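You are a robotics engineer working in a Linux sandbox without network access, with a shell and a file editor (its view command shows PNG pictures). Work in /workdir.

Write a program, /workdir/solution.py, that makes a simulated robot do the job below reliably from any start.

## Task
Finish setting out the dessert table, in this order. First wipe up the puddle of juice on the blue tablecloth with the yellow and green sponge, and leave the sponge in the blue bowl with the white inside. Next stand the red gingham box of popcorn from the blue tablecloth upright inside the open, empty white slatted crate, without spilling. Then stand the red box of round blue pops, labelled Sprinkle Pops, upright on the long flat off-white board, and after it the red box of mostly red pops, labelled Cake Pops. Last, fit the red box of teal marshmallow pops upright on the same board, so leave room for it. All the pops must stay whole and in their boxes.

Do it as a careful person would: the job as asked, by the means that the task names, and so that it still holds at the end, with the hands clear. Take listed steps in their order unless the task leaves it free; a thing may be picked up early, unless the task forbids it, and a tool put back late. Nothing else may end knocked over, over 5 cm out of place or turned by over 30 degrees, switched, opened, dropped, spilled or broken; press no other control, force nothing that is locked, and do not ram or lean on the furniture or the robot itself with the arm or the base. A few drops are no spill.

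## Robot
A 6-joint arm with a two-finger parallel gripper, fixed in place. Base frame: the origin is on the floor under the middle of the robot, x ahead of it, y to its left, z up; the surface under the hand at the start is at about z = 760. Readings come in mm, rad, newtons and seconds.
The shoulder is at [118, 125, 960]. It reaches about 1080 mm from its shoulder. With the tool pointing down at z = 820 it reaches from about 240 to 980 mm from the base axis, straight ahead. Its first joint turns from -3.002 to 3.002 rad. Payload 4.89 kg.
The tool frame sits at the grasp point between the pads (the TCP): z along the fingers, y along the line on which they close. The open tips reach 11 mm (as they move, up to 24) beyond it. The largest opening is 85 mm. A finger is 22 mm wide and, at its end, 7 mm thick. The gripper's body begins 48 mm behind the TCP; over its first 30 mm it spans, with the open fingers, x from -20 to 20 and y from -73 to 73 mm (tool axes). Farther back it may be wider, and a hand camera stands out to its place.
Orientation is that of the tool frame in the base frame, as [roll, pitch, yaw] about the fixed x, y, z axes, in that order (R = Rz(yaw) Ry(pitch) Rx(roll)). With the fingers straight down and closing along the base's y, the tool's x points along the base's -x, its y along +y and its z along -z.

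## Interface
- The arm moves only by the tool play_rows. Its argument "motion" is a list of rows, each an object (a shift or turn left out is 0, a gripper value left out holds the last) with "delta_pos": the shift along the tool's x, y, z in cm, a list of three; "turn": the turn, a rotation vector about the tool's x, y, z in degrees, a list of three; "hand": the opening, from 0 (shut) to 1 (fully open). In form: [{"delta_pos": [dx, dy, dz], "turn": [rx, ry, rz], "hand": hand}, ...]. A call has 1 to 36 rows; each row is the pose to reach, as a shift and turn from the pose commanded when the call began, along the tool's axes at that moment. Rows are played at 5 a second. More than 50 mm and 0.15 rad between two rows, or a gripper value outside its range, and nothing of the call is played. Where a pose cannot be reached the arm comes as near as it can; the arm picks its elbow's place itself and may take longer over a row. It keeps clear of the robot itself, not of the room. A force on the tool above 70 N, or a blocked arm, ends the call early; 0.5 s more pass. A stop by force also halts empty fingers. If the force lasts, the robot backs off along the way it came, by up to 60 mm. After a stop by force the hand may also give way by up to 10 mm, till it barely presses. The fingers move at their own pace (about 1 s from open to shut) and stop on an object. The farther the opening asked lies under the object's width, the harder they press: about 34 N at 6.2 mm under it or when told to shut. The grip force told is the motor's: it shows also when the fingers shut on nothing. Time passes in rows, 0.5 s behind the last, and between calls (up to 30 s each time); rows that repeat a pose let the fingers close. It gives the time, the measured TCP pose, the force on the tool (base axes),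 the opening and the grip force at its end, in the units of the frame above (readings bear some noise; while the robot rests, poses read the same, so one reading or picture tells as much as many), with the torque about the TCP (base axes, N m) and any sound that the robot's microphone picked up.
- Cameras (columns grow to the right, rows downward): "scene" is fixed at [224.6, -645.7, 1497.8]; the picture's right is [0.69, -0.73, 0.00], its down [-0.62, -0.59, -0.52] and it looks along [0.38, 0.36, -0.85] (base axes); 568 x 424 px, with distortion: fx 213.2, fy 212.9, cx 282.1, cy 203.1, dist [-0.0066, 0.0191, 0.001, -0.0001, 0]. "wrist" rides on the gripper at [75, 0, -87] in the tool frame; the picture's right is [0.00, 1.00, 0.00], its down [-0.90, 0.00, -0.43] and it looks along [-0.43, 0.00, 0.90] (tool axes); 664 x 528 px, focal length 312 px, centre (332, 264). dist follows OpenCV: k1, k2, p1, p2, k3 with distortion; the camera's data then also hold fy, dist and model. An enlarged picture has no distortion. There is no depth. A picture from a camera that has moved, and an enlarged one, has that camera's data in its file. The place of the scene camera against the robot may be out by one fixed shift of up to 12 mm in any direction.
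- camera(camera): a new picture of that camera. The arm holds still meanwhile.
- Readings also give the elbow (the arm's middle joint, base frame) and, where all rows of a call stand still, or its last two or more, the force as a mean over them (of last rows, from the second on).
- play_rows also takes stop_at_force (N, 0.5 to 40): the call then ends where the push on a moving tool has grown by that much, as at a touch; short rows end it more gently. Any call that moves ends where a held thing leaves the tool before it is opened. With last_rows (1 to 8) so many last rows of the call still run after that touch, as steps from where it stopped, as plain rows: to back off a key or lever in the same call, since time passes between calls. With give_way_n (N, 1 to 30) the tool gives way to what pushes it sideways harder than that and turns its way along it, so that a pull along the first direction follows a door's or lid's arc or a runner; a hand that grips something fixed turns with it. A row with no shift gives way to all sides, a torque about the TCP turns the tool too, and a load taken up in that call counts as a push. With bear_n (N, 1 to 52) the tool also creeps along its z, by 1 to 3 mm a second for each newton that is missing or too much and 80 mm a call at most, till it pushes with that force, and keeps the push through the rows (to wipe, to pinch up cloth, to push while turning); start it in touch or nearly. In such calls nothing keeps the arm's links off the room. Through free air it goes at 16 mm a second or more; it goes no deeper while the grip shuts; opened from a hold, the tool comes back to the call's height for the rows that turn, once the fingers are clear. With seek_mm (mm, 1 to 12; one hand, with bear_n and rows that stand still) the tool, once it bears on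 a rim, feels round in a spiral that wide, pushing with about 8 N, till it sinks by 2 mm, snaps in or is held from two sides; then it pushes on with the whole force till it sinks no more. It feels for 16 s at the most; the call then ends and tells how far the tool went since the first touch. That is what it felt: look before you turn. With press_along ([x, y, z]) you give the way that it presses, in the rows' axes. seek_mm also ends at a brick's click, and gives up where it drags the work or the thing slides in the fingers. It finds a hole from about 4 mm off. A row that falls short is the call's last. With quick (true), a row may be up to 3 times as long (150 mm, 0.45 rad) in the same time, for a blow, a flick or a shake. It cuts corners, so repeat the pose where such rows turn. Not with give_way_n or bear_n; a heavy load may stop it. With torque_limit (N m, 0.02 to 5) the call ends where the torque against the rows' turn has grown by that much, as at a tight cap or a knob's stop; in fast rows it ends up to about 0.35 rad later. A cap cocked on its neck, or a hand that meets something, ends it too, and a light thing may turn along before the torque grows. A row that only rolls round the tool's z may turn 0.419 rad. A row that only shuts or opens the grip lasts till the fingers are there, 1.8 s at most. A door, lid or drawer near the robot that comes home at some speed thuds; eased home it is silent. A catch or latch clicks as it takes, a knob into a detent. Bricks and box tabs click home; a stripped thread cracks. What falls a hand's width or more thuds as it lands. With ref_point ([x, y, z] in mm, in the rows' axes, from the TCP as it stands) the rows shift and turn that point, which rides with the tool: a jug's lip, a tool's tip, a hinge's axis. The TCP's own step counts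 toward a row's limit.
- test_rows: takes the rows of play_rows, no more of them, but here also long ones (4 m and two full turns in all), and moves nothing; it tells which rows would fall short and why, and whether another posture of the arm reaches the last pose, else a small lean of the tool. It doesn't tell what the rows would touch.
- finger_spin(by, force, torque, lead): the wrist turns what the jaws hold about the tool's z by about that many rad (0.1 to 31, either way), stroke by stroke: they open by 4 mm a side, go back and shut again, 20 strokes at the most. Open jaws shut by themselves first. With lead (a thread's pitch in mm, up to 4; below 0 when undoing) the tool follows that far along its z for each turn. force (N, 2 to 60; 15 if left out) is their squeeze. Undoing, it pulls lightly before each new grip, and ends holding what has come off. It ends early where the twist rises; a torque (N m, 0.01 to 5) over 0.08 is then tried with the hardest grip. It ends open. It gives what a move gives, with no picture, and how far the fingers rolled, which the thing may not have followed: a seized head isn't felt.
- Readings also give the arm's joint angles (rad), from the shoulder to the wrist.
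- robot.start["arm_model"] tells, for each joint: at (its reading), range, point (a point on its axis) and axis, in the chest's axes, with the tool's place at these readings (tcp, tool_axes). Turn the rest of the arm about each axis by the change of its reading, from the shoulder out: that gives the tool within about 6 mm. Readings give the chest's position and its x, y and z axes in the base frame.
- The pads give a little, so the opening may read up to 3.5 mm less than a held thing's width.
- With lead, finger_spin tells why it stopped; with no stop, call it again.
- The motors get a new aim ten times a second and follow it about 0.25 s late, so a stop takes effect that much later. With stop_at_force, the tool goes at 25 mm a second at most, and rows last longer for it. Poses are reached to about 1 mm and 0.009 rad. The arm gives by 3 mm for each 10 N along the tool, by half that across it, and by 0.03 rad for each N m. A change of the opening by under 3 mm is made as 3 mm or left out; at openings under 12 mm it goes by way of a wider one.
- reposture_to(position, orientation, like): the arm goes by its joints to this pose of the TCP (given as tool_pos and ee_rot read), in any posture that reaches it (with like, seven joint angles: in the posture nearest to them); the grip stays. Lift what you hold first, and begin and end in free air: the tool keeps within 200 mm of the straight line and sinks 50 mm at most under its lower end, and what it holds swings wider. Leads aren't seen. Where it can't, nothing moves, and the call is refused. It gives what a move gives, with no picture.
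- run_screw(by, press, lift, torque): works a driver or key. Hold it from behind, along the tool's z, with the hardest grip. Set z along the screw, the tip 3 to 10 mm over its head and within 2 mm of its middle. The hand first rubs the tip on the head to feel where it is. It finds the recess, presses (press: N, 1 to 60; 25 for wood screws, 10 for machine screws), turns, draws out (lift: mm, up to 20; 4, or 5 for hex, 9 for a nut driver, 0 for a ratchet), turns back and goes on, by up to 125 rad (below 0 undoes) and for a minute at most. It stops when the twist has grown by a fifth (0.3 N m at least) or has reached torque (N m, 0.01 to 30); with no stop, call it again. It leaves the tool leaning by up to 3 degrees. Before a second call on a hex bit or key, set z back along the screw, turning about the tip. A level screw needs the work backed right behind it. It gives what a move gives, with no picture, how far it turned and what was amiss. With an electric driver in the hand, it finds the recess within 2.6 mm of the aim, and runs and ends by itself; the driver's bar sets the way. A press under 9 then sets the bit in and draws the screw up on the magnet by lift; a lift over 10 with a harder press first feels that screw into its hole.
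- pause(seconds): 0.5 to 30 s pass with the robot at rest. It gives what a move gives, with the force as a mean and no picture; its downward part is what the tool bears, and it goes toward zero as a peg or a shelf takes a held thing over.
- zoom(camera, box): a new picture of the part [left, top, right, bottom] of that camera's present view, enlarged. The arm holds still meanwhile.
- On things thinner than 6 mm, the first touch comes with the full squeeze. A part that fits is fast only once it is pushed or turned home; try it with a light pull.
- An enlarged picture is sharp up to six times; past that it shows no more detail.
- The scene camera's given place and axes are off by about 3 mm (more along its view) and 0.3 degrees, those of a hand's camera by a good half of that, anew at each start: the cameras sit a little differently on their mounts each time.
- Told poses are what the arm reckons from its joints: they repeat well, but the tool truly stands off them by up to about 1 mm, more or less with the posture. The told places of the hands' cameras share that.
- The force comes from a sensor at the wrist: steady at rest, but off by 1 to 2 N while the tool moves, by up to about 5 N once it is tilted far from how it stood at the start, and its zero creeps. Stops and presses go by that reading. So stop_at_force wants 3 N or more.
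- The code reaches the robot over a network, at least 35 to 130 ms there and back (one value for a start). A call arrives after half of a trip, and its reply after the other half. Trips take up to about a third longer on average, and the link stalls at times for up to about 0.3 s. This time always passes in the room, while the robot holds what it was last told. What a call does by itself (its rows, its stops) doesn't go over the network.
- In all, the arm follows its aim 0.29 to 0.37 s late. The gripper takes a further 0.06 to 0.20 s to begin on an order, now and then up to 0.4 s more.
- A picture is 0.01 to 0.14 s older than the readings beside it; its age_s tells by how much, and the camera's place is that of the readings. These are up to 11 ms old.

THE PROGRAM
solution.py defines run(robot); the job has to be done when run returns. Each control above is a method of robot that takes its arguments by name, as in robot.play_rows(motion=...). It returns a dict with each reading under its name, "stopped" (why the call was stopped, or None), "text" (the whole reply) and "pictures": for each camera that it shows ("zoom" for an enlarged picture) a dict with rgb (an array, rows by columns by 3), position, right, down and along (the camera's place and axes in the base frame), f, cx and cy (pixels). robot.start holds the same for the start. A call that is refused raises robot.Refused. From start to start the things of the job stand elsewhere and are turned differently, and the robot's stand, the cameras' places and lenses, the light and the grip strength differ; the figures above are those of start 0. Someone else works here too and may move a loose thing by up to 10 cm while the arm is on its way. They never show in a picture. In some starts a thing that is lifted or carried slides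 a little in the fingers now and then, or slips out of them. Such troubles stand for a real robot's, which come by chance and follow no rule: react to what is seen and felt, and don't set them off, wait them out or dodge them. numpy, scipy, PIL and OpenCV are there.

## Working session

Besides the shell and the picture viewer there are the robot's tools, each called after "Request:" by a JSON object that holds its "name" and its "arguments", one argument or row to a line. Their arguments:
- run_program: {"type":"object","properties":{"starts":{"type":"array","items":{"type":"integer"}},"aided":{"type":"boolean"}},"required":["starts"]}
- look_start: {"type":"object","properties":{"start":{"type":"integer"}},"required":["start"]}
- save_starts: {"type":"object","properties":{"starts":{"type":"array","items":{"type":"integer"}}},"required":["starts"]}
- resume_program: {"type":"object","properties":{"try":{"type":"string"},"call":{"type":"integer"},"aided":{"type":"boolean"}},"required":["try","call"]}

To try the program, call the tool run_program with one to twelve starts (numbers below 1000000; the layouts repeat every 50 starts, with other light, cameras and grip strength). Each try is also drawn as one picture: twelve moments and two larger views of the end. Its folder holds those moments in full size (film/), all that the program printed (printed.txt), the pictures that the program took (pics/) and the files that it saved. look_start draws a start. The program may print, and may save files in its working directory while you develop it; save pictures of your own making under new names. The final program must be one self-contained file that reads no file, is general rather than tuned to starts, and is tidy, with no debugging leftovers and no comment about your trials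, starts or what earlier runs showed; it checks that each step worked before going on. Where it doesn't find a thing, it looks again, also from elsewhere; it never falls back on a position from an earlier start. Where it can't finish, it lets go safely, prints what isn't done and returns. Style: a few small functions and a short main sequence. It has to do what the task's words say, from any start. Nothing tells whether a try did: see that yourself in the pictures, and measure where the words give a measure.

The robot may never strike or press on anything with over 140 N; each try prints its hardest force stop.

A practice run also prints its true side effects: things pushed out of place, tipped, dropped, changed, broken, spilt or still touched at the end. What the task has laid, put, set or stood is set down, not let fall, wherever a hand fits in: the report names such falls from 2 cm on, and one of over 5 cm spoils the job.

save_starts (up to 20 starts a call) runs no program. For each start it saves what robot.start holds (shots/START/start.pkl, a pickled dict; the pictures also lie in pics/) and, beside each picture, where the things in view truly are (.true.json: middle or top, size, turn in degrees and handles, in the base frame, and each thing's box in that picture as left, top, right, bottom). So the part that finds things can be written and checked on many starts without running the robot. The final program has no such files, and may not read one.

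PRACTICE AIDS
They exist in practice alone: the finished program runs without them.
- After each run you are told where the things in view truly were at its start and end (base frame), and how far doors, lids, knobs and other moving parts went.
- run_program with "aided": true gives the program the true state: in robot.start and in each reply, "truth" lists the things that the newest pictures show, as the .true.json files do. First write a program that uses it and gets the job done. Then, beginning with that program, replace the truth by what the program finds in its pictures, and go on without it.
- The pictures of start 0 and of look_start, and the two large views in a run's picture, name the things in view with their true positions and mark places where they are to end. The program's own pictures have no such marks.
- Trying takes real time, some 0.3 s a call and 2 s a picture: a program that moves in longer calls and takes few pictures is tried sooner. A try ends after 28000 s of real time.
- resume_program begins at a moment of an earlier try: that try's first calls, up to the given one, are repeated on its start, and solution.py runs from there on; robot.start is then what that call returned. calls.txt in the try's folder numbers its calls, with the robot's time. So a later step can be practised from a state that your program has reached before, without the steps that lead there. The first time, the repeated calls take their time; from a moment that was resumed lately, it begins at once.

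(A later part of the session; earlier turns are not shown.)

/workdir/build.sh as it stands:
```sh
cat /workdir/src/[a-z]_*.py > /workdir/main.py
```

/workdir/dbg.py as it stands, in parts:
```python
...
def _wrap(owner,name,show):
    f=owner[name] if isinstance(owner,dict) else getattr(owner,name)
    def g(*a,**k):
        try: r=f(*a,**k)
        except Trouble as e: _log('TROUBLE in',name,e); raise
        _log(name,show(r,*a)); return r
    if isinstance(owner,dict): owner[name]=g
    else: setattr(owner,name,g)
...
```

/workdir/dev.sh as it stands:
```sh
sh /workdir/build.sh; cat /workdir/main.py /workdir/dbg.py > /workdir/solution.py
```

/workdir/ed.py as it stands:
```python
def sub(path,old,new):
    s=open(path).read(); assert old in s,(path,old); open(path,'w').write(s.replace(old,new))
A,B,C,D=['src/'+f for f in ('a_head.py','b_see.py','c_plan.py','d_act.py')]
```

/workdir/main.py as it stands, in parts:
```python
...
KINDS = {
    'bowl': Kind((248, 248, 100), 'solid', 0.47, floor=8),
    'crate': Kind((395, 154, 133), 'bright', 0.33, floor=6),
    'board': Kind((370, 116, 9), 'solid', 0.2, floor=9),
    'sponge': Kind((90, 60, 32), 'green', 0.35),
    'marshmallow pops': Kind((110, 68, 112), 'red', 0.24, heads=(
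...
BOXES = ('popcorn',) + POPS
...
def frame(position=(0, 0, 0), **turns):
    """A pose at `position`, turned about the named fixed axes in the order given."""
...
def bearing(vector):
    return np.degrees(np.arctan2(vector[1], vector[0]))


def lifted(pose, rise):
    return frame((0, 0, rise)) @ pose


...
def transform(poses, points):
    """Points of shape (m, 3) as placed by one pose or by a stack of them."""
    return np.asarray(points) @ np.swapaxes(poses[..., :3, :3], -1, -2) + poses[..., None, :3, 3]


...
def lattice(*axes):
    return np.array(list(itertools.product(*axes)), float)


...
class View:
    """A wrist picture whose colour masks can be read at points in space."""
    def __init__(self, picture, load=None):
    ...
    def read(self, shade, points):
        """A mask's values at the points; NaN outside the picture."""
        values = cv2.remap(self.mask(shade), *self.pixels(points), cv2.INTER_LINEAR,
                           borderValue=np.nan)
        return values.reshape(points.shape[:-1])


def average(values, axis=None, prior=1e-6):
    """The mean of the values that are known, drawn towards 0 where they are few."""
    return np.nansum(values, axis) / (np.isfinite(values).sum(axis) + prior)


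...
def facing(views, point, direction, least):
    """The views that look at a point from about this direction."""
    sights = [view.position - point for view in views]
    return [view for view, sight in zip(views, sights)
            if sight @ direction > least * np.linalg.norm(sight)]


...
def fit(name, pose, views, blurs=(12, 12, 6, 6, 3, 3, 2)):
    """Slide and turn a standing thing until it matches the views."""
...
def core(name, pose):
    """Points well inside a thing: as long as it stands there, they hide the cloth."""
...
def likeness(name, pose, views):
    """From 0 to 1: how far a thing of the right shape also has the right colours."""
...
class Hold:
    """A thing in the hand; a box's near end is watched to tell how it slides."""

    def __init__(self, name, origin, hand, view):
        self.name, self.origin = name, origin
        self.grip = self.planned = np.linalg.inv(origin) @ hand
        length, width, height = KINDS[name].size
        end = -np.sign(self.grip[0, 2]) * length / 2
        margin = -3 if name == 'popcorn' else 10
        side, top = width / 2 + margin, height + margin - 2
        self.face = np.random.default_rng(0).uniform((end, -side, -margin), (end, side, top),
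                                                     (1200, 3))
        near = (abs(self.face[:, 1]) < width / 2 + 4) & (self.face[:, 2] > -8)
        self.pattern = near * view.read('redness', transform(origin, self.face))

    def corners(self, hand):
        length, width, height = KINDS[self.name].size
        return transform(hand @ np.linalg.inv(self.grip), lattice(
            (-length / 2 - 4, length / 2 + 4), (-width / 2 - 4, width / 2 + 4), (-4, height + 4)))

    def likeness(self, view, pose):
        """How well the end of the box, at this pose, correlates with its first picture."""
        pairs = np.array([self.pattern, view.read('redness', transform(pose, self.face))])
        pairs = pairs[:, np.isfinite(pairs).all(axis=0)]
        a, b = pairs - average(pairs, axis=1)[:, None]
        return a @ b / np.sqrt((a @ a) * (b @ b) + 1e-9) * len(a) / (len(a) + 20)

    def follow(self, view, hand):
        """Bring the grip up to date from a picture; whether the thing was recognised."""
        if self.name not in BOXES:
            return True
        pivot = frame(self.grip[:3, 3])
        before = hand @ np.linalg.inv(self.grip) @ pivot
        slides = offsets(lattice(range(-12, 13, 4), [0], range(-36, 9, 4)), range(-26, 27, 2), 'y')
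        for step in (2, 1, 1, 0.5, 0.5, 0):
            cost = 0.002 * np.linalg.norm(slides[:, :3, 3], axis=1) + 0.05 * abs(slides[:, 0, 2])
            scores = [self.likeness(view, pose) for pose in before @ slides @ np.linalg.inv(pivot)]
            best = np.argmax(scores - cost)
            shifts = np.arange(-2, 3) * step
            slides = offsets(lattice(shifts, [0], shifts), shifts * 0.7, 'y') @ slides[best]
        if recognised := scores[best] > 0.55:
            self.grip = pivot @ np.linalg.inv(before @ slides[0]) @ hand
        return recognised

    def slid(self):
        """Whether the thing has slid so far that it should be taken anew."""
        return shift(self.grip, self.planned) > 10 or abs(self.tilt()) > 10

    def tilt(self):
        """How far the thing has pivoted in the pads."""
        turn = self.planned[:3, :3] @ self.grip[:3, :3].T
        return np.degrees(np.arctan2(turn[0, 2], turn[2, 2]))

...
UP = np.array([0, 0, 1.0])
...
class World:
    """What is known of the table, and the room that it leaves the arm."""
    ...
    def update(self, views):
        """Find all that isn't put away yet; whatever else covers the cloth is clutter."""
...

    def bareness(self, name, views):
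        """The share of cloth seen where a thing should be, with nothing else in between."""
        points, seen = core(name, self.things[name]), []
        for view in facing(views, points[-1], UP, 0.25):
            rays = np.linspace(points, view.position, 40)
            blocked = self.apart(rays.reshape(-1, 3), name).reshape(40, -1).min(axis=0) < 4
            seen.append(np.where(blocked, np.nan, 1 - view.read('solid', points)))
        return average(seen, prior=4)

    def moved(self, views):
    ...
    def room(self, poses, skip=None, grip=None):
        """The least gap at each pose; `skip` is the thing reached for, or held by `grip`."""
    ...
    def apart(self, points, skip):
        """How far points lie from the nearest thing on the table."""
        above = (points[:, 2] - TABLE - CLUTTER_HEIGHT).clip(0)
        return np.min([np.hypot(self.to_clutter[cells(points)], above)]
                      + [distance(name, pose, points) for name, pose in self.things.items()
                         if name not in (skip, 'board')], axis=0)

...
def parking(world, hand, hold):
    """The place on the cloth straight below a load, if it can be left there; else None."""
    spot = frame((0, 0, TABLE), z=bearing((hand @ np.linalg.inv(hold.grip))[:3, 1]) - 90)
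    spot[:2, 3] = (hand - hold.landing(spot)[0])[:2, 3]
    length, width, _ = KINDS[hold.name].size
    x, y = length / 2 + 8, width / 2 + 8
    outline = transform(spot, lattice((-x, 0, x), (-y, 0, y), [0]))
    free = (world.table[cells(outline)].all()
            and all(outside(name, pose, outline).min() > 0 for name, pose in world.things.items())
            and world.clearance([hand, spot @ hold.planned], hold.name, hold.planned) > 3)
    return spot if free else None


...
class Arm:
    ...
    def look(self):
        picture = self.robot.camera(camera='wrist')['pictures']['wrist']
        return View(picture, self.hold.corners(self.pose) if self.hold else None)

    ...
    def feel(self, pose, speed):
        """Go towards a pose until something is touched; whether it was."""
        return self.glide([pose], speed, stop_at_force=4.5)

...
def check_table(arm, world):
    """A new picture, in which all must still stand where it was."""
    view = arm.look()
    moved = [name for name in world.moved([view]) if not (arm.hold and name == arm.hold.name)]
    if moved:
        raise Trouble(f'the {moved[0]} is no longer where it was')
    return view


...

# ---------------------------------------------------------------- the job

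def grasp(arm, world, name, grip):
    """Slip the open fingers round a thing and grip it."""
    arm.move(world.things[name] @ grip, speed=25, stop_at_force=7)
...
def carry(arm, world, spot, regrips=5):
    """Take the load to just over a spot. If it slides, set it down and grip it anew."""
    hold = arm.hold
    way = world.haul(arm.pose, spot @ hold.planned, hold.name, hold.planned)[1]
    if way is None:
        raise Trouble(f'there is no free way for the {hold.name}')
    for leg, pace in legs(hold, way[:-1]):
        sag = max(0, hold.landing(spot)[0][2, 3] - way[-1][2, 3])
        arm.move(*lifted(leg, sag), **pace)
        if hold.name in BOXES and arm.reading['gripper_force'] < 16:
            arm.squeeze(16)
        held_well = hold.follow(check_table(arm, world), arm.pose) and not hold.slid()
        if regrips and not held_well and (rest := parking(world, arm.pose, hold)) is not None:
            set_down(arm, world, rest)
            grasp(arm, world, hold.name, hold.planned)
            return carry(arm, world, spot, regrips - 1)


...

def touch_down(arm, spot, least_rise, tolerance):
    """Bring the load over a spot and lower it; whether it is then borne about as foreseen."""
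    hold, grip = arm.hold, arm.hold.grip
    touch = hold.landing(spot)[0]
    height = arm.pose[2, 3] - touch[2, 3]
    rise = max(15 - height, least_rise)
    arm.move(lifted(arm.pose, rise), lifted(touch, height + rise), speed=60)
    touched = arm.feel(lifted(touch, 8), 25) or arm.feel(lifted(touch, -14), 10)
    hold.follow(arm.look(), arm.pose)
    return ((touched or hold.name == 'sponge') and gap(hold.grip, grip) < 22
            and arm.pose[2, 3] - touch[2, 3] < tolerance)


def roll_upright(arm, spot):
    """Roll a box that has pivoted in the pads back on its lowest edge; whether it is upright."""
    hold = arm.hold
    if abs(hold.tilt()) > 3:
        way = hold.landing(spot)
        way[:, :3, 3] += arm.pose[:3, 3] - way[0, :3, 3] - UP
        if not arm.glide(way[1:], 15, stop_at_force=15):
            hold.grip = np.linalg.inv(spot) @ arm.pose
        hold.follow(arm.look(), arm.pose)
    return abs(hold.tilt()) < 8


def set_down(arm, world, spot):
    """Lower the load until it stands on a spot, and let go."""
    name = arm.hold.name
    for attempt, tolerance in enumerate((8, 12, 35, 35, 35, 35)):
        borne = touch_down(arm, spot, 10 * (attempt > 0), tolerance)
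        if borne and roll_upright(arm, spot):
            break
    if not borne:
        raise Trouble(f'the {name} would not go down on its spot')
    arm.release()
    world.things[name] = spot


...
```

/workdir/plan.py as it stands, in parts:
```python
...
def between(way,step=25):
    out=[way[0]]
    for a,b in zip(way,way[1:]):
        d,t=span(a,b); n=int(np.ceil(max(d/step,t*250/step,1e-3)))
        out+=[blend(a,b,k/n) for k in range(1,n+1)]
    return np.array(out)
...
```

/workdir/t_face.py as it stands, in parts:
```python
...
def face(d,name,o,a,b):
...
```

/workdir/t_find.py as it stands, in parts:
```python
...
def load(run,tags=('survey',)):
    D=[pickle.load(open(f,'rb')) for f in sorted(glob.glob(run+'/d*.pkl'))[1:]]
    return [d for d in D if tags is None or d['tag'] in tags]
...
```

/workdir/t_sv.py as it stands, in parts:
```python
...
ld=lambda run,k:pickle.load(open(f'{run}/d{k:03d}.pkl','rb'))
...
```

View /workdir/runs/036_start825/film.png

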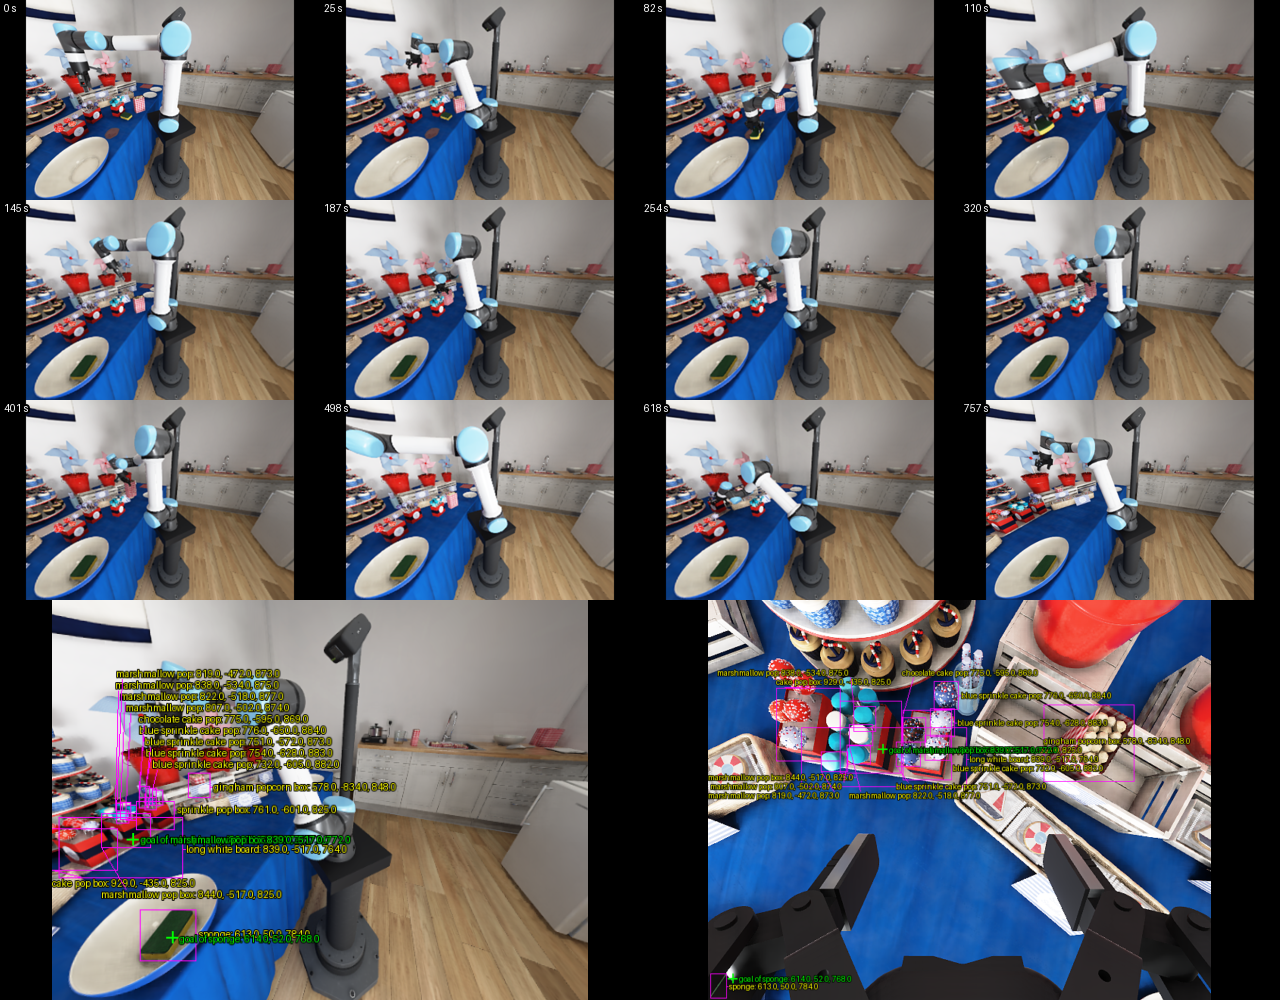

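```bash
cd /workdir && ls runs/036_start825/pics | wc -l; sed -n 60,130p runs/036_start825/calls.txt | awk '{printf "%s:%s:%s ",$1,$2,substr($4,1,3)} END{print ""}'; ls runs/036_start825/pics | tr '\n' ' ' | cut -c1-1500
```

```text
274
60:134.3:cam 61:144.9:pla 62:144.9:cam 63:146.2:pla 64:146.3:cam 65:148.6:pla 66:148.7:cam 67:150.5:pla 68:150.6:cam 69:154.2:pla 70:155.4:pla 71:156.7:pla 72:158.4:pla 73:158.4:cam 74:163.5:pla 75:163.6:cam 76:167.9:pla 77:167.9:cam 78:169.6:pla 79:171.5:pla 80:173.7:pla 81:173.8:cam 82:175.4:pla 83:176.7:pla 84:178.0:pla 85:179.4:pla 86:181.1:pla 87:181.2:cam 88:186.9:pla 89:187.0:cam 90:188.7:pla 91:190.5:pla 92:192.7:pla 93:192.8:cam 94:195.2:pla 95:196.7:pla 96:199.9:pla 97:200.0:cam 98:202.0:pla 99:203.5:pla 100:206.8:pla 101:206.8:cam 102:208.9:pla 103:210.3:pla 104:213.6:pla 105:213.7:cam 106:215.7:pla 107:217.1:pla 108:220.6:pla 109:220.7:cam 110:222.7:pla 111:224.1:pla 112:227.6:pla 113:227.6:cam 114:232.6:pla 115:232.7:cam 116:234.3:pla 117:236.2:pla 118:239.7:pla 119:239.8:cam 120:242.2:pla 121:243.6:pla 122:246.9:pla 123:247.0:cam 124:249.4:pla 125:250.8:pla 126:254.1:pla 127:254.2:cam 128:257.0:pla 129:258.4:pla 130:261.7:pla 
000_scene.json 000_scene.png 000_wrist.json 000_wrist.png 002_wrist.json 002_wrist.png 005_wrist.json 005_wrist.png 007_wrist.json 007_wrist.png 009_wrist.json 009_wrist.png 012_wrist.json 012_wrist.png 015_wrist.json 015_wrist.png 017_wrist.json 017_wrist.png 020_wrist.json 020_wrist.png 022_wrist.json 022_wrist.png 025_wrist.json 025_wrist.png 027_wrist.json 027_wrist.png 029_wrist.json 029_wrist.png 034_wrist.json 034_wrist.png 037_wrist.json 037_wrist.png 039_wrist.json 039_wrist.png 042_wrist.json 042_wrist.png 049_wrist.json 049_wrist.png 051_wrist.json 051_wrist.png 052_wrist.json 052_wrist.png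 055_wrist.json 055_wrist.png 057_wrist.json 057_wrist.png 060_wrist.json 060_wrist.png 062_wrist.json 062_wrist.png 065_wrist.json 065_wrist.png 072_wrist.json 072_wrist.png 075_wrist.json 075_wrist.png 078_wrist.json 078_wrist.png 080_wrist.json 080_wrist.png 082_wrist.json 082_wrist.png 084_wrist.json 084_wrist.png 090_wrist.json 090_wrist.png 093_wrist.json 093_wrist.png 095_wrist.json 095_wrist.png 100_wrist.json 100_wrist.png 106_wrist.json 106_wrist.png 109_wrist.json 109_wrist.png 113_wrist.json 113_wrist.png 118_wrist.json 118_wrist.png 122_wrist.json 122_wrist.png 127_wrist.json 127_wrist.png 131_wrist.json 131_wrist.png 136_wrist.json 136_wrist.png 138_wrist.json 138_wrist.png 143_wrist.json 143_wrist.png 147_wrist.json 147_wrist.png 152_wrist.json 152_wrist.png 156_wrist.json 156_wrist.png 161_wrist.json 161_wrist.png 165_wrist.json 165_wrist.png 167_wrist.json 167_wr
```

```bash
cd /workdir && python - <<'E'
from PIL import Image, ImageDraw
import glob
fs=sorted(glob.glob('runs/036_start825/pics/*_wrist.png'))
i0=[i for i,f in enumerate(fs) if '084_' in f][0]
fs=fs[i0:i0+16]
im=Image.new('RGB',(4*440,4*350))
for k,f in enumerate(fs):
    p=Image.open(f).resize((440,350)); ImageDraw.Draw(p).text((5,5),f[-13:-10],fill='yellow'); im.paste(p,(k%4*440,k//4*350))
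im.save('v/a.png')
E
sh dev.sh
```

```text
(no output)
```

View /workdir/v/a.png

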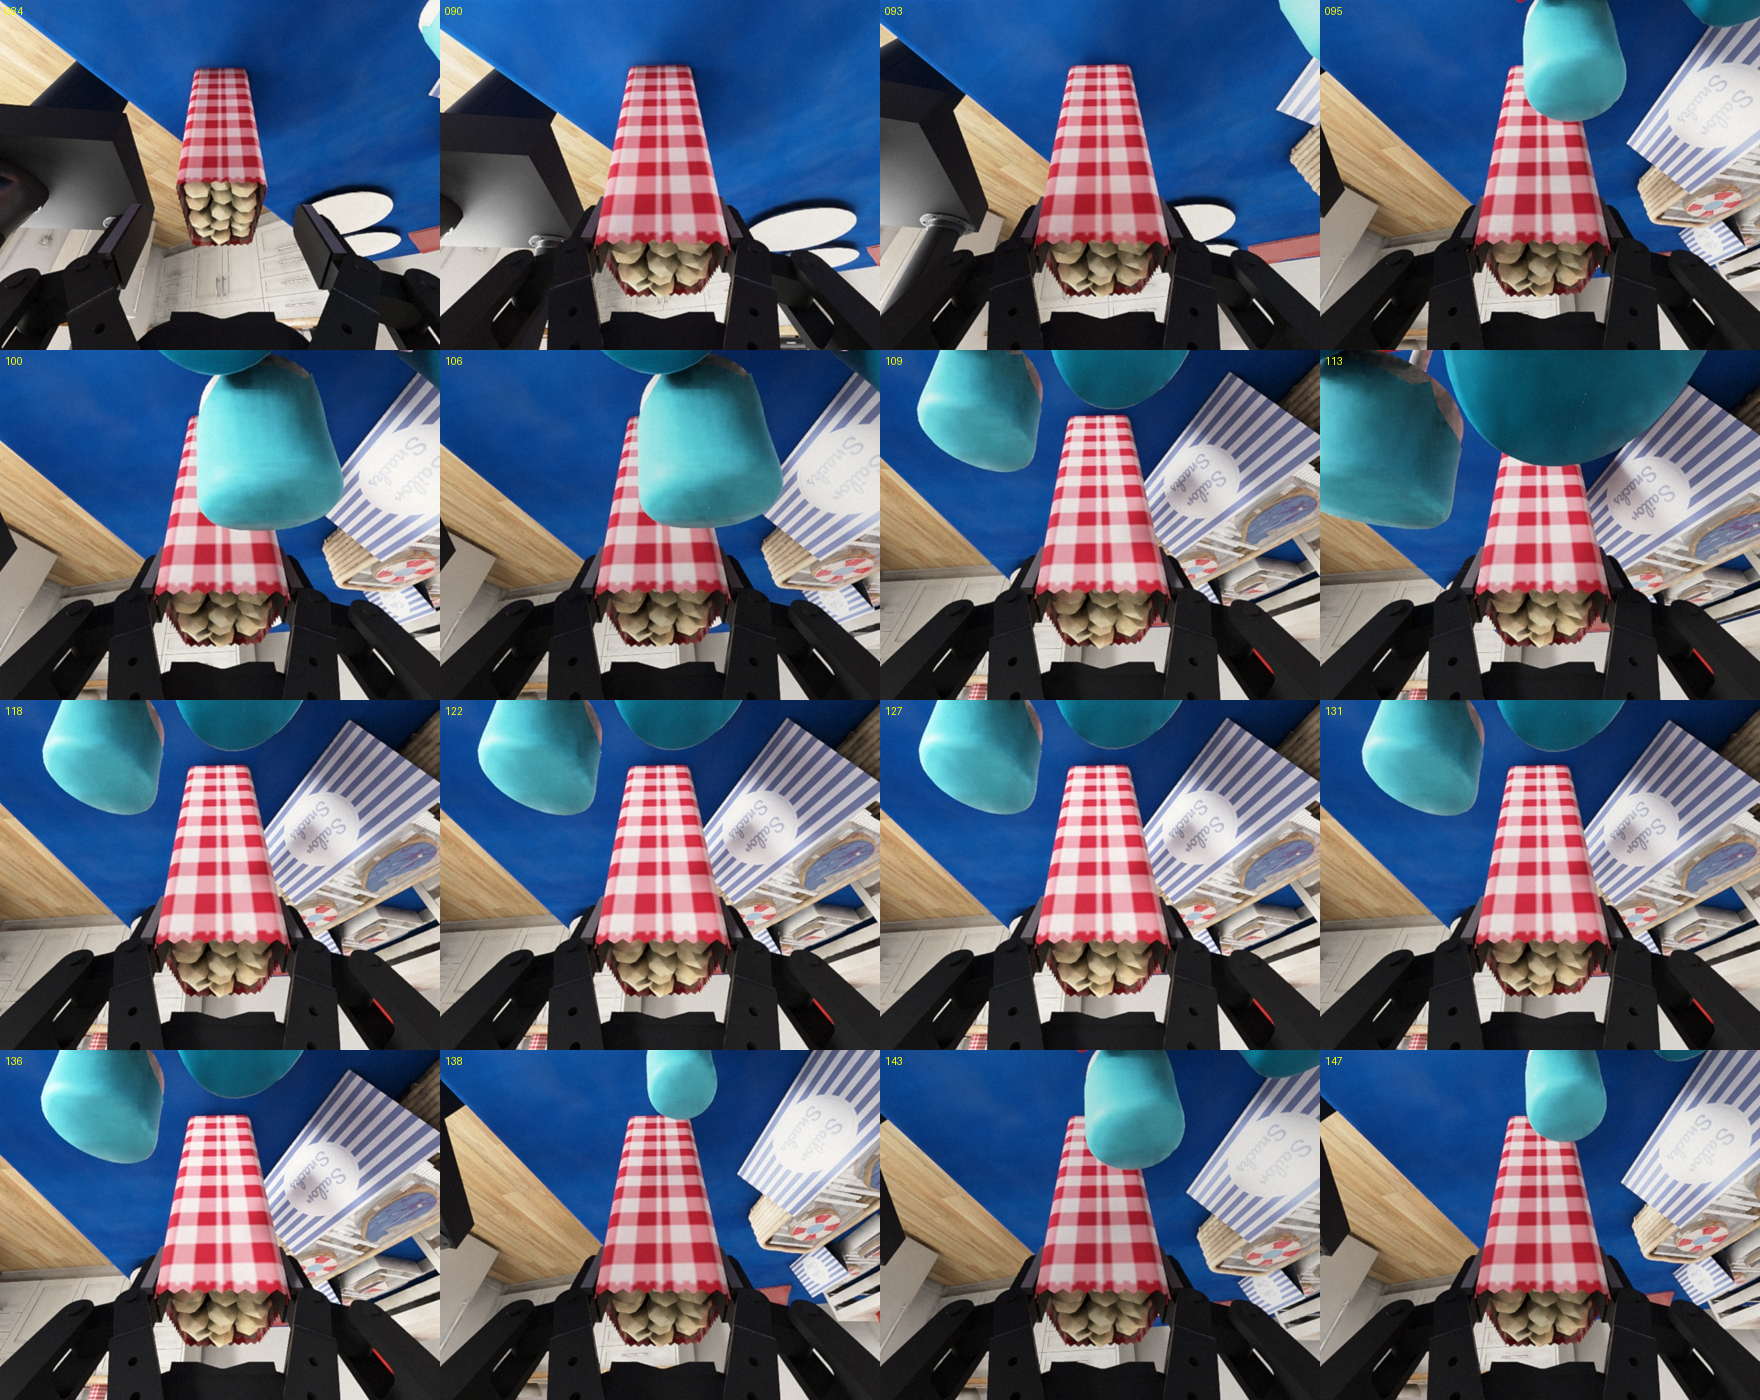

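Request:
{"name": "run_program", "arguments": {
  "starts": [825],
  "aided": true
}}

```text
start 825: the program ran to its end; ended at 374 s after 183 calls; force stops 0; side effects: none; picture: runs/037_start825/film.png
truly, at the start (base frame, mm): sponge middle [348.0, -303.0, 776.0]; spare bowl top [614.0, 52.0, 768.0], turned -137.0 degrees; gingham popcorn box middle [198.0, -355.0, 842.0], turned -174.0 degrees; sprinkle pop box middle [615.0, -403.0, 816.0], turned -135.0 degrees; long white board middle [839.0, -517.0, 764.0], turned -135.0 degrees; cake pop box middle [707.0, -240.0, 816.0], turned -135.0 degrees; marshmallow pop box middle [403.0, -403.0, 816.0], turned -135.0 degrees; red cake pop middle [700.0, -227.0, 855.0], turned -135.0 degrees; blue sprinkle cake pop middle [697.0, -274.0, 863.0], turned -136.0 degrees; red cake pop middle [722.0, -249.0, 864.0], turned -135.0 degrees; red cake pop middle [730.0, -197.0, 861.0], turned -136.0 degrees; marshmallow pop middle [425.0, -362.0, 859.0], turned -136.0 degrees; red cake pop middle [747.0, -224.0, 862.0], turned -134.0 degrees; marshmallow pop middle [407.0, -378.0, 864.0], turned -135.0 degrees; chocolate cake pop middle [609.0, -389.0, 860.0], turned -135.0 degrees; blue sprinkle cake pop middle [663.0, -388.0, 875.0], turned -134.0 degrees
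truly, at the end (base frame, mm): sponge middle [611.0, 49.0, 784.0]; spare bowl top [614.0, 52.0, 768.0], turned -137.0 degrees; gingham popcorn box middle [577.0, -832.0, 848.0], turned -66.0 degrees; sprinkle pop box middle [758.0, -601.0, 825.0], turned 136.0 degrees; long white board middle [839.0, -517.0, 764.0], turned -135.0 degrees; cake pop box middle [925.0, -433.0, 825.0], turned 136.0 degrees; marshmallow pop box middle [840.0, -514.0, 825.0], turned 136.0 degrees; blue sprinkle cake pop middle [729.0, -605.0, 882.0], turned 135.0 degrees; blue sprinkle cake pop middle [752.0, -628.0, 883.0], turned 136.0 degrees; blue sprinkle cake pop middle [748.0, -571.0, 873.0], turned 137.0 degrees; blue sprinkle cake pop middle [774.0, -649.0, 884.0], turned 137.0 degrees; chocolate cake pop middle [771.0, -594.0, 869.0], turned 135.0 degrees; marshmallow pop middle [803.0, -500.0, 874.0], turned 135.0 degrees; marshmallow pop middle [818.0, -516.0, 877.0], turned 136.0 degrees; marshmallow pop middle [835.0, -531.0, 874.0], turned 136.0 degrees; marshmallow pop middle [815.0, -470.0, 873.0], turned 137.0 degrees
truly, parts that move: right medium pinwheel vanes turns from 0 (shut) to 360 (open) degrees: 0 at the start, 0 to 0 on the way, 0 at the end
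The dessert table is set out.
```

```bash
cd /workdir && cat runs/036_start825/pics/090_wrist.json; echo; cat > t_825.py <<'E'
import json,glob,pickle,sys
from PIL import Image
from main import *
np.set_printoptions(precision=1,suppress=True,linewidth=200)
def pic(f):
    j=json.load(open(f[:-4]+'.json')); j['rgb']=np.array(Image.open(f).convert('RGB')); return j
def cam(p):
    m=np.eye(4); m[:3,:3]=np.array([p['right'],p['down'],p['along']]).T; m[:3,3]=p['position']; return m
MOUNT=np.eye(4); MOUNT[:3,:3]=np.array([(0,1,0),(-.9,0,-.43),(-.43,0,.9)]).T; MOUNT[:3,:3]/=np.linalg.norm(MOUNT[:3,:3],axis=0); MOUNT[:3,3]=75,0,-87
def hand(p): return cam(p)@np.linalg.inv(MOUNT)
def survey_of(run):
    fs=sorted(glob.glob(run+'/pics/*_wrist.png'))
    w=World(pickle.load(open('shots/0/start.pkl','rb'))); w.update([View(pic(f)) for f in fs[1:10]]); return w,fs
if __name__=='__main__':
    w,fs=survey_of('runs/036_start825')
    i=[k for k,f in enumerate(fs) if '/090_' in f][0]
    p=pic(fs[i]); org=fit('popcorn',w.things.pop('popcorn'),[View(pic(f)) for f in fs[i-3:i]]); h=Hold('popcorn',org,hand(p),View(p)); w.things.pop('sponge')
    for f in fs[i:i+16]:
        p=pic(f); v=View(p); H=hand(p)
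        pts=transform(H@np.linalg.inv(h.planned),h.face[::10]); rays=np.linspace(pts,v.position,40)
        scr=(w.apart(rays.reshape(-1,3),'popcorn').reshape(40,-1).min(0)<4).mean()
        r=h.follow(v,H)
        print(f[-13:-10],H[:3,3],r,(h.planned-h.grip)[:3,3],'tilt %.1f'%h.tilt(),'like %.2f true %.2f'%(h.likeness(v,H@np.linalg.inv(h.grip)),h.likeness(v,H@np.linalg.inv(h.planned))),'screened %.2f'%scr,'room %.0f'%w.room(H[None],'popcorn',h.planned)[0])
E
python t_825.py
```

```text
{"position": [333.3, -342.6, 955.1], "right": [0.0865, -0.9963, 0.002], "down": [-0.634, -0.0535, 0.7715], "along": [-0.7685, -0.0679, -0.6362], "f": 311.9, "cx": 332.0, "cy": 264.0, "age_s": 0.12}
090 [ 229.  -351.7  907.9] True [0. 0. 0.] tilt -0.0 like 0.98 true 0.98 screened 0.00 room 41
093 [ 235.  -397.3  932.8] True [0. 0. 0.] tilt -0.0 like 0.96 true 0.96 screened 0.00 room 40
095 [ 270.2 -463.4  933.9] False [0. 0. 0.] tilt -0.0 like 0.52 true 0.52 screened 0.68 room 30
100 [ 270.2 -463.6  908.1] False [0. 0. 0.] tilt -0.0 like 0.25 true 0.25 screened 1.00 room 3
106 [ 270.2 -463.3  908.6] False [0. 0. 0.] tilt -0.0 like 0.25 true 0.25 screened 0.98 room 4
109 [ 303.9 -511.9  934.3] True [0.5 0.  0. ] tilt 0.3 like 0.92 true 0.92 screened 0.67 room 25
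113 [ 303.7 -512.4  908.7] False [0.5 0.  0. ] tilt 0.3 like 0.52 true 0.52 screened 1.00 room 4
118 [ 302.8 -512.5  936.6] True [0.5 0.  0. ] tilt 0.3 like 0.92 true 0.92 screened 0.65 room 25
122 [ 302.6 -512.7  936.1] True [0.5 0.  0. ] tilt 0.3 like 0.93 true 0.93 screened 0.65 room 22
127 [ 302.4 -512.6  936.4] True [0.5 0.  0. ] tilt 0.3 like 0.93 true 0.92 screened 0.65 room 22
131 [ 302.7 -512.4  936.2] True [0.5 0.  0. ] tilt 0.3 like 0.93 true 0.92 screened 0.65 room 25
136 [ 302.2 -512.6  936. ] True [0.5 0.  0. ] tilt 0.3 like 0.93 true 0.93 screened 0.65 room 25
138 [ 270.9 -463.   976.7] True [0.5 0.  0. ] tilt 0.3 like 0.95 true 0.95 screened 0.18 room 36
143 [ 270.7 -462.9  936. ] False [0.5 0.  0. ] tilt 0.3 like 0.53 true 0.53 screened 0.68 room 32
147 [ 272.1 -463.   957.7] True [1.  0.  0.5] tilt 0.7 like 0.74 true 0.74 screened 0.51 room 35
152 [ 273.  -462.2  978.7] True [1.  0.  0.5] tilt 0.7 like 0.95 true 0.94 screened 0.23 room 34
```

```bash
cd /workdir && cat t_526.py | head -30; cat t_sv.py | head -30
```

```text
import pickle, sys, glob, numpy as np
from main import *
np.set_printoptions(precision=2,suppress=True,linewidth=200)
def load(run,k=1):
    w=World(pickle.load(open('shots/0/start.pkl','rb')))
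    f=sorted(glob.glob(run+'/w*.pkl'))[k]
    w.things,w.puddle,w.to_clutter=pickle.load(open(f,'rb'))
    at=pickle.load(open(f.replace('/w','/d'),'rb'))['pose']
    return w,at
if __name__=='__main__':
    w,at=load('runs/023_start526'); n='marshmallow pops'
    grip,spot=plan(w,n); take=w.things[n]@grip
    for d in (0,55,120,230):
        p=backed(take,d)
        print(d,[round(w.room(lifted(p,z)[None],n if d<100 else None)[0]) for z in range(0,300,25)], w.linkage.solve(p[None])[0][0], w.route(at,p) is not None)
        print('   slack',[round(w.linkage.solve(lifted(p,z)[None])[1][0]) for z in range(0,300,25)])
    b=backed(take,120)
    for z in (1140,1080,1020,960):
        way=np.array(subdivide([at,*w.swing(at,lifted(b,max(0,z-b[2,3]))),b],25)); r=w.room(way); k=r.argmin()
        a,s,l=w.linkage.solve(way); print(z,k,len(way),round(r[k]),way[k][:3,3],a[k],s[k])
from t_all import *
import main,re
ld=lambda run,k:pickle.load(open(f'{run}/d{k:03d}.pkl','rb'))
def surveys(pat,allsv=False):
    for run in sorted(glob.glob(pat)):
        try: L=open(run+'/log.txt').read().split('\n')
        except: 
            yield run,list(range(1,10)); continue
        if not any(l.startswith('update') for l in L): yield run,list(range(1,10)); continue
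        k=0;last=0;n=0
        for l in L:
            if l.startswith('  look'): k=int(l.split()[1])
            if l.startswith('update'):
                yield run,list(range(last+1,k+1)); last=k; n+=1
                if not allsv or n>=3: break
            if l.startswith('plan'): break
def gain(pic,g):
    p=dict(pic); p['rgb']=np.uint8(np.clip(np.float32(pic['rgb'])*g,0,255)); return p
if __name__=='__main__':
  g=float(sys.argv[2]) if len(sys.argv)>2 else 1
  for run,ks in surveys(sys.argv[1],True):
    i=int(run.split('start')[1])%50; T=world_of(i).things
    w=World(pickle.load(open('shots/0/start.pkl','rb'))); t0=time.time()
    V=[View(gain(ld(run,k)['pic'],g)) for k in ks]; w.update(V)
    s=''
    for n,p in w.things.items():
        e=np.linalg.norm((p-T[n])[:2,3]); a=(bearing(p[:3,0])-bearing(T[n][:3,0])+180)%360-180
        if n not in POPS: a=(a+90)%180-90
        s+=' %s %.2f %.0f/%.0f'%(n[:3],quality(n,p,V)*likeness(n,p,V),e,0 if n=='bowl' else a)
    print(run[5:],ks[0],len(ks),w.missing(),w.puddle.sum()*16,s,'%.0fs'%(time.time()-t0),flush=True)
```

```bash
cd /workdir && python - <<'E'
from ed import *
sub(B,'''    def __init__(self, name, origin, hand, view):
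        self.name, self.origin = name, origin
''','''    def __init__(self, name, origin, hand):
        self.name, self.origin, self.pattern = name, origin, None
''')
sub(B,'''        near = (abs(self.face[:, 1]) < width / 2 + 4) & (self.face[:, 2] > -8)
        self.pattern = near * view.read('redness', transform(origin, self.face))

    def corners(self, hand):
        length, width, height = KINDS[self.name].size
        return transform(hand @ np.linalg.inv(self.grip), lattice(
''','''        self.on_box = (abs(self.face[:, 1]) < width / 2 + 4) & (self.face[:, 2] > -8)

    def pose(self, hand):
        return hand @ np.linalg.inv(self.grip)

    def corners(self, hand):
        length, width, height = KINDS[self.name].size
        return transform(self.pose(hand), lattice(
''')
sub(B,'''        if self.name not in BOXES:
            return True
        pivot = frame(self.grip[:3, 3])
        before = hand @ np.linalg.inv(self.grip) @ pivot
''','''        if self.pattern is None:
            self.pattern = self.on_box * view.read('redness', transform(self.pose(hand), self.face))
            return True
        pivot = frame(self.grip[:3, 3])
        before = self.pose(hand) @ pivot
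''')
sub(C,'''    def bareness(self, name, views):
        """The share of cloth seen where a thing should be, with nothing else in between."""
        points, seen = core(name, self.things[name]), []
        for view in facing(views, points[-1], UP, 0.25):
            rays = np.linspace(points, view.position, 40)
            blocked = self.apart(rays.reshape(-1, 3), name).reshape(40, -1).min(axis=0) < 4
            seen.append(np.where(blocked, np.nan, 1 - view.read('solid', points)))
        return average(seen, prior=4)
''','''    def screened(self, name, points, view):
        """For points of a thing, whether other things stand between them and the camera."""
        rays = np.linspace(points, view.position, 40)
        return self.apart(rays.reshape(-1, 3), name).reshape(40, -1).min(axis=0) < 4

    def bareness(self, name, views):
        """The share of cloth seen where a thing should be, with nothing else in between."""
        points = core(name, self.things[name])
        seen = [np.where(self.screened(name, points, view), np.nan, 1 - view.read('solid', points))
                for view in facing(views, points[-1], UP, 0.25)]
        return average(seen, prior=4)
''')
sub(C,"z=bearing((hand @ np.linalg.inv(hold.grip))[:3, 1]) - 90)","z=bearing(hold.pose(hand)[:3, 1]) - 90)")
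sub(C,"hold.name, hold.planned) > 3)","hold.name, hold.planned) > 8)")
sub(D,'''

# ---------------------------------------------------------------- the job
''','''

def watch(arm, world, view):
    """Follow a held box in a picture, unless other things screen it; whether all looks well."""
    hold = arm.hold
    face = transform(hold.pose(arm.pose), hold.face[::10])
    if hold.name not in BOXES or world.screened(hold.name, face, view).mean() > 0.25:
        return True
    return hold.follow(view, arm.pose)


# ---------------------------------------------------------------- the job
''')
sub(D,'''    view = arm.look()
    arm.hold = Hold(name, world.things.pop(name), arm.pose, view)
''','''    arm.hold = Hold(name, world.things.pop(name), arm.pose)
    watch(arm, world, arm.look())
''')
sub(D,"held_well = hold.follow(check_table(arm, world), arm.pose) and not hold.slid()","held_well = watch(arm, world, check_table(arm, world)) and not hold.slid()")
sub(D,"def touch_down(arm, spot, least_rise, tolerance):","def touch_down(arm, world, spot, least_rise, tolerance):")
sub(D,'''    touched = arm.feel(lifted(touch, 8), 25) or arm.feel(lifted(touch, -14), 10)
    hold.follow(arm.look(), arm.pose)
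''','''    depth = 14 + max(0, (touch - spot @ hold.planned)[2, 3])
    touched = arm.feel(lifted(touch, 8), 25) or arm.feel(lifted(touch, -depth), 10)
    watch(arm, world, arm.look())
''')
sub(D,"def roll_upright(arm, spot):","def roll_upright(arm, world, spot):")
sub(D,"        hold.follow(arm.look(), arm.pose)\n","        watch(arm, world, arm.look())\n")
sub(D,"touch_down(arm, spot, 10 * (attempt > 0), tolerance)","touch_down(arm, world, spot, 10 * (attempt > 0), tolerance)")
sub(D,"if borne and roll_upright(arm, spot):","if borne and roll_upright(arm, world, spot):")
E
sh build.sh; cat > t_scr.py <<'E'
from t_sv import *
from t_526 import load
for run in sorted(glob.glob(sys.argv[1])):
    w,_=load(run,0); k=0; s=run[5:]; last=None
    while True:
        k+=1
        try: d=ld(run,k)
        except: break
        if not d['hold']:
            if last: w.things[last[0]]=last[1]; last=None
            continue
        n,g=d['hold']
        if last is None: w.things.pop(n,None); s+=' |'+n[:3]
        h=Hold(n,d['pose']@np.linalg.inv(g),d['pose']); last=(n,h.origin)
        if n in BOXES:
            v=View(d['pic']); s+=' %.0f'%(100*w.screened(n,transform(h.origin,h.face[::10]),v).mean())
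    print(s)
E
python t_scr.py 'runs/032_*'; python t_scr.py 'runs/02[789]_*' | cut -c1-170
```

```text
032_start700 |spo |pop 0 0 0 0 0 0 0 78 |spr 0 0 0 0 0 0 0 |cak 0 0 0 0 0 0 0 |mar 0 0 0 0 0 0 0
032_start703 |spo |pop 0 0 0 0 0 0 0 0 73 |spr 0 0 0 |spr 0 0 0 0 0 0 |cak 0 0 0 0 0 0 |mar 0 0 0 0 0 0 0
032_start704 |spo |pop 0 0 0 0 0 78 |spr 0 0 0 0 0 0 |cak 0 0 0 0 0 0 0 |mar 0 0 0 0 0 0 0
032_start706 |spo |pop 0 0 0 0 0 77 |spr 0 0 0 0 0 0 |cak 0 0 0 0 0 0 0 |mar 0 0 0 0 0 0 0
032_start708 |spo |pop 0 0 0 0 0 67 77 |spr 0 0 0 0 0 0 |cak 0 0 0 0 0 0 0 |mar 0 0 0 0 0 0 0
032_start715 |spo |pop 0 0 0 0 0 78 |spr 0 0 0 0 0 0 |cak 0 0 0 0 0 0 |mar 0 0 0 0 0 0 0
032_start717 |spo |pop 0 0 0 0 63 75 |spr 0 0 0 0 0 0 |cak 0 0 0 0 0 0 0 |mar 0 0 0 0 0 0 0
032_start718 |spo |pop 0 0 0 0 0 0 74 |spr 0 0 0 0 0 0 |cak 0 0 0 0 0 0 |mar 0 0 0 0 0 0 0
032_start724 |spo |pop 0 0 0 0 0 77 |spr 0 0 0 0 0 0 0 |cak 0 0 0 0 0 0 |mar 0 0 0 0 0 0 0
032_start732 |spo |pop 0 0 0 0 77 |spr 0 0 0 0 0 0 |cak 0 0 0 0 0 0 |mar 0 0 0 0 0 0 0
032_start741 |spo |pop 0 0 0 0 0 75 |spr 0 0 0 0 0 0 |cak 0 0 0 0 0 0 0 |mar 0 0 0 0 0 0 0
032_start744 |spo |pop 0 0 0 0 72 |spr 0 0 0 0 0 0 |cak 0 0 0 0 0 0 0 |mar 0 0 0 0 0 0 0
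027_start520 |spo |pop 0 62 0 0 0 68 |spr 0 0 0 0 0 0 |cak 0 0 0 0 0 0 0 |mar 0 0 0 0 0 0 0
027_start526 |spo |pop 0 0 0 0 80 |spr 0 0 0 0 0 0 |cak 0 0 0 0 0 0 0 |mar 0 0 0 0 0 0 0
027_start531 |spo |pop 0 0 0 0 0 78 |spr 0 0 0 0 0 0 |cak 0 0 0 0 0 0 0 |mar 0 0 0 0 0 0 0
027_start532 |spo |pop 0 0 0 0 0 78 |spr 0 0 0 0 0 0 |cak 0 0 0 0 0 0 0 |mar 0 0 0 0 0 0 0
027_start534 |spo |pop 0 0 0 0 0 73 |spr 0 0 0 0 0 0 |cak 0 0 0 0 0 0 |mar 0 0 0 0 0 0 0
027_start535 |spo |pop 0 0 0 0 0 0 75 |spr 0 0 0 0 0 0 |cak 0 0 0 0 0 0 0 |mar 0 0 0 0 0 0 0
028_start536 |spo |pop 0 0 |pop 0 0 0 0 0 78 |spr 0 0 |spr 0 0 0 0 0 |cak 0 0 0 |cak 0 0 0 0 0 0 |mar 0 0 0 0 |mar 0 0 |mar 0 0 0 0
028_start537 |spo |pop 0 0 |pop 0 0 0 0 78 |spr 0 0 |spr 0 0 0 0 0 |cak 0 0 |cak 0 0 0 0 0 |mar 0 0 0 |mar 0 0 |mar 0 0 0 0
028_start538 |spo |pop 0 0 |pop 0 0 0 0 78 |spr 0 0 0 0 0 0 |cak 0 0 |cak 0 0 0 0 0 0 |mar 0 0 |mar 0 0 0 |mar 0 0 0 0
028_start539 |spo |pop 0 0 |pop 0 0 0 0 0 77 |spr 0 0 |spr 0 0 0 0 0 |cak 0 0 |cak 0 0 0 0 0 0 |mar 0 0 0 |mar 0 0 |mar 0 0 0 0
028_start540 |spo |pop 0 0 |pop 0 0 0 0 0 69 |spr 0 0 |spr 0 0 0 0 0 |cak 0 0 0 0 0 0 |mar 0 0 |mar 0 0 |mar 0 0 0 0 0
028_start541 |spo |pop 0 0 |pop 0 |pop 0 0 0 0 0 75 |spr 0 0 |spr 0 0 0 0 0 |cak 0 0 0 |cak 0 0 0 0 0 |mar 0 0 |mar 0 0 |mar 0 0 0 0 0
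029_start542 |spo |pop 0 0 0 0 0 0 80 |spr 0 0 0 0 0 0 |cak 0 0 0 0 0 0 0 |mar 0 0 0 0 0 0 0
029_start543 |spo |pop 0 0 0 0 75 |spr 0 0 |spr 0 0 |spr 0 0 0 0 0
029_start545 |spo |pop 0 0 0 0 0 0 77 |spr 0 0 0 0 0 0 |cak 0 0 0 0 0 0 0 |mar 0 0 0 0 0 0 0
029_start546 |spo |pop 0 0 0 0
029_start547 |spo |pop 0 0 0 0 0 0 77 |spr 0 0 0 0 0 0 |cak 0 0 0 0
029_start548 |spo |pop 0 0 0 0 74 |spr 0 0 0 0 0 0 |cak 0 0 0 0 0 0 |mar 0 0 0 0 0 0 0
029_start550 |spo |pop 0 0 0 0 0 0 0 74 |spr 0 0 0 0 0 0 |cak 0 0 0 0 0 0 0 |mar 0 0 0 0 0 0 0
029_start553 |spo |pop 0 0 0 0 7 0 0 0 73 |spr 0 0 0 0 0 0 |cak 0 0 0 0 0 0 0 |mar 0 0 |mar 0 0 0 0 0 0
029_start606 |spo |pop 0 0 0 0 0 72 |spr 0 0 |spr 0 0 0 0 0 0 |spr 0 0 0 0 0
029_start615 |spo |pop 0 0 0 0 77 |spr 0 0 0 0 0 0 |cak 0 0 0 0 0 0 0 |mar 0 0 0 |mar 0 0 0 0 0 0
029_start624 |spo |pop 0 0
029_start632 |spo |pop 0 0 0 0 0 77 |spr 0 0 0 0 0 0 |cak 0 0 0 0 0 0 |mar 0 0 0 0 0 0 0
```

```bash
cd /workdir && for r in runs/032_* runs/029_start5[45]*; do echo -n "$r: "; awk '/^plan popc/{f=1} /^confirm popc/{f=0} f&&/^follow/{a=b;b=$0} END{print a " || " b}' $r/log.txt; done; cat dbg_force.py
```

```text
runs/032_start700: follow 1 x1.0 z-1.0 tilt 1.6 like 0.77 || follow 0 x1.0 z-1.0 tilt 1.6 like 0.35
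runs/032_start703: follow 1 x2.0 z-2.5 tilt 0.7 like 0.72 || follow 0 x2.0 z-2.5 tilt 0.7 like 0.31
runs/032_start704: follow 1 x-0.5 z0.0 tilt 0.0 like 0.96 || follow 0 x-0.5 z0.0 tilt 0.0 like 0.28
runs/032_start706: follow 1 x1.0 z-0.5 tilt -0.0 like 0.80 || follow 0 x1.0 z-0.5 tilt -0.0 like 0.37
runs/032_start708: follow 0 x-1.7 z-6.8 tilt -4.8 like 0.40 || follow 0 x-1.0 z-8.1 tilt -0.6 like 0.26
runs/032_start715: follow 1 x-0.0 z-0.5 tilt -0.3 like 0.97 || follow 0 x-0.0 z-0.5 tilt -0.3 like 0.29
runs/032_start717: follow 0 x-1.4 z-5.9 tilt -5.3 like 0.39 || follow 0 x-0.9 z-8.5 tilt -0.7 like 0.26
runs/032_start718: follow 1 x-1.0 z-1.5 tilt -0.4 like 0.87 || follow 0 x-1.0 z-1.5 tilt -0.4 like 0.21
runs/032_start724: follow 1 x-1.0 z-1.0 tilt -0.4 like 0.97 || follow 0 x-1.0 z-1.0 tilt -0.4 like 0.32
runs/032_start732: follow 1 x-0.0 z-0.0 tilt -0.3 like 0.93 || follow 0 x-0.0 z-0.0 tilt -0.3 like 0.29
runs/032_start741: follow 1 x1.0 z-0.5 tilt 0.0 like 0.75 || follow 0 x1.0 z-0.5 tilt 0.0 like 0.25
runs/032_start744: follow 1 x-0.0 z0.5 tilt -0.0 like 0.97 || follow 0 x-0.0 z0.5 tilt -0.0 like 0.33
runs/029_start542: follow 1 x0.0 z-1.0 tilt 0.7 like 0.71 || follow 0 x0.0 z-1.0 tilt 0.7 like 0.32
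runs/029_start543: follow 1 x-0.0 z-0.0 tilt -0.0 like 0.84 || follow 0 x-0.0 z-0.0 tilt -0.0 like 0.34
runs/029_start545: follow 1 x0.1 z-0.9 tilt 0.3 like 0.75 || follow 0 x0.1 z-0.9 tilt 0.3 like 0.21
runs/029_start546: follow 1 x0.0 z-0.5 tilt -0.0 like 0.95 || follow 1 x-1.0 z0.5 tilt 0.0 like 0.86
runs/029_start547: follow 1 x0.5 z0.0 tilt 0.0 like 0.85 || follow 0 x0.5 z0.0 tilt 0.0 like 0.33
runs/029_start548: follow 1 x-0.5 z-1.0 tilt 0.0 like 0.88 || follow 0 x-0.5 z-1.0 tilt 0.0 like 0.22
runs/029_start550: follow 1 x1.4 z-6.8 tilt 3.9 like 0.78 || follow 0 x1.4 z-6.8 tilt 3.9 like 0.26
runs/029_start553: follow 1 x1.0 z-1.0 tilt 0.3 like 0.79 || follow 0 x1.0 z-1.0 tilt 0.3 like 0.32

# ---- development: pretend that boxes slid, to exercise parking and taking anew
_rng=np.random.default_rng(); _slid=Hold.slid; _cnt={}
def slid(self):
    if self.name in BOXES and not getattr(self,'forced',0) and _cnt.get(self.name,0)<(2 if self.name==POPS[-1] else 1) and _rng.random()<0.7:
        _cnt[self.name]=_cnt.get(self.name,0)+1; self.forced=1
    return getattr(self,'forced',0) or _slid(self)
Hold.slid=slid
```

```bash
cd /workdir && sh dev.sh && cat >> solution.py <<'E'
_choices=choices
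def choices(world,name):
    c=_choices(world,name)
    if name=='popcorn': c=[x for x in c if (world.things[name]@x[1])[0,2]<0] or c
    return c
_wrap(_G,'watch',lambda r,*a:r)
E
cat dbg_force.py >> solution.py; python -c "import solution" && rm -f log.txt
```

```text
(no output)
```

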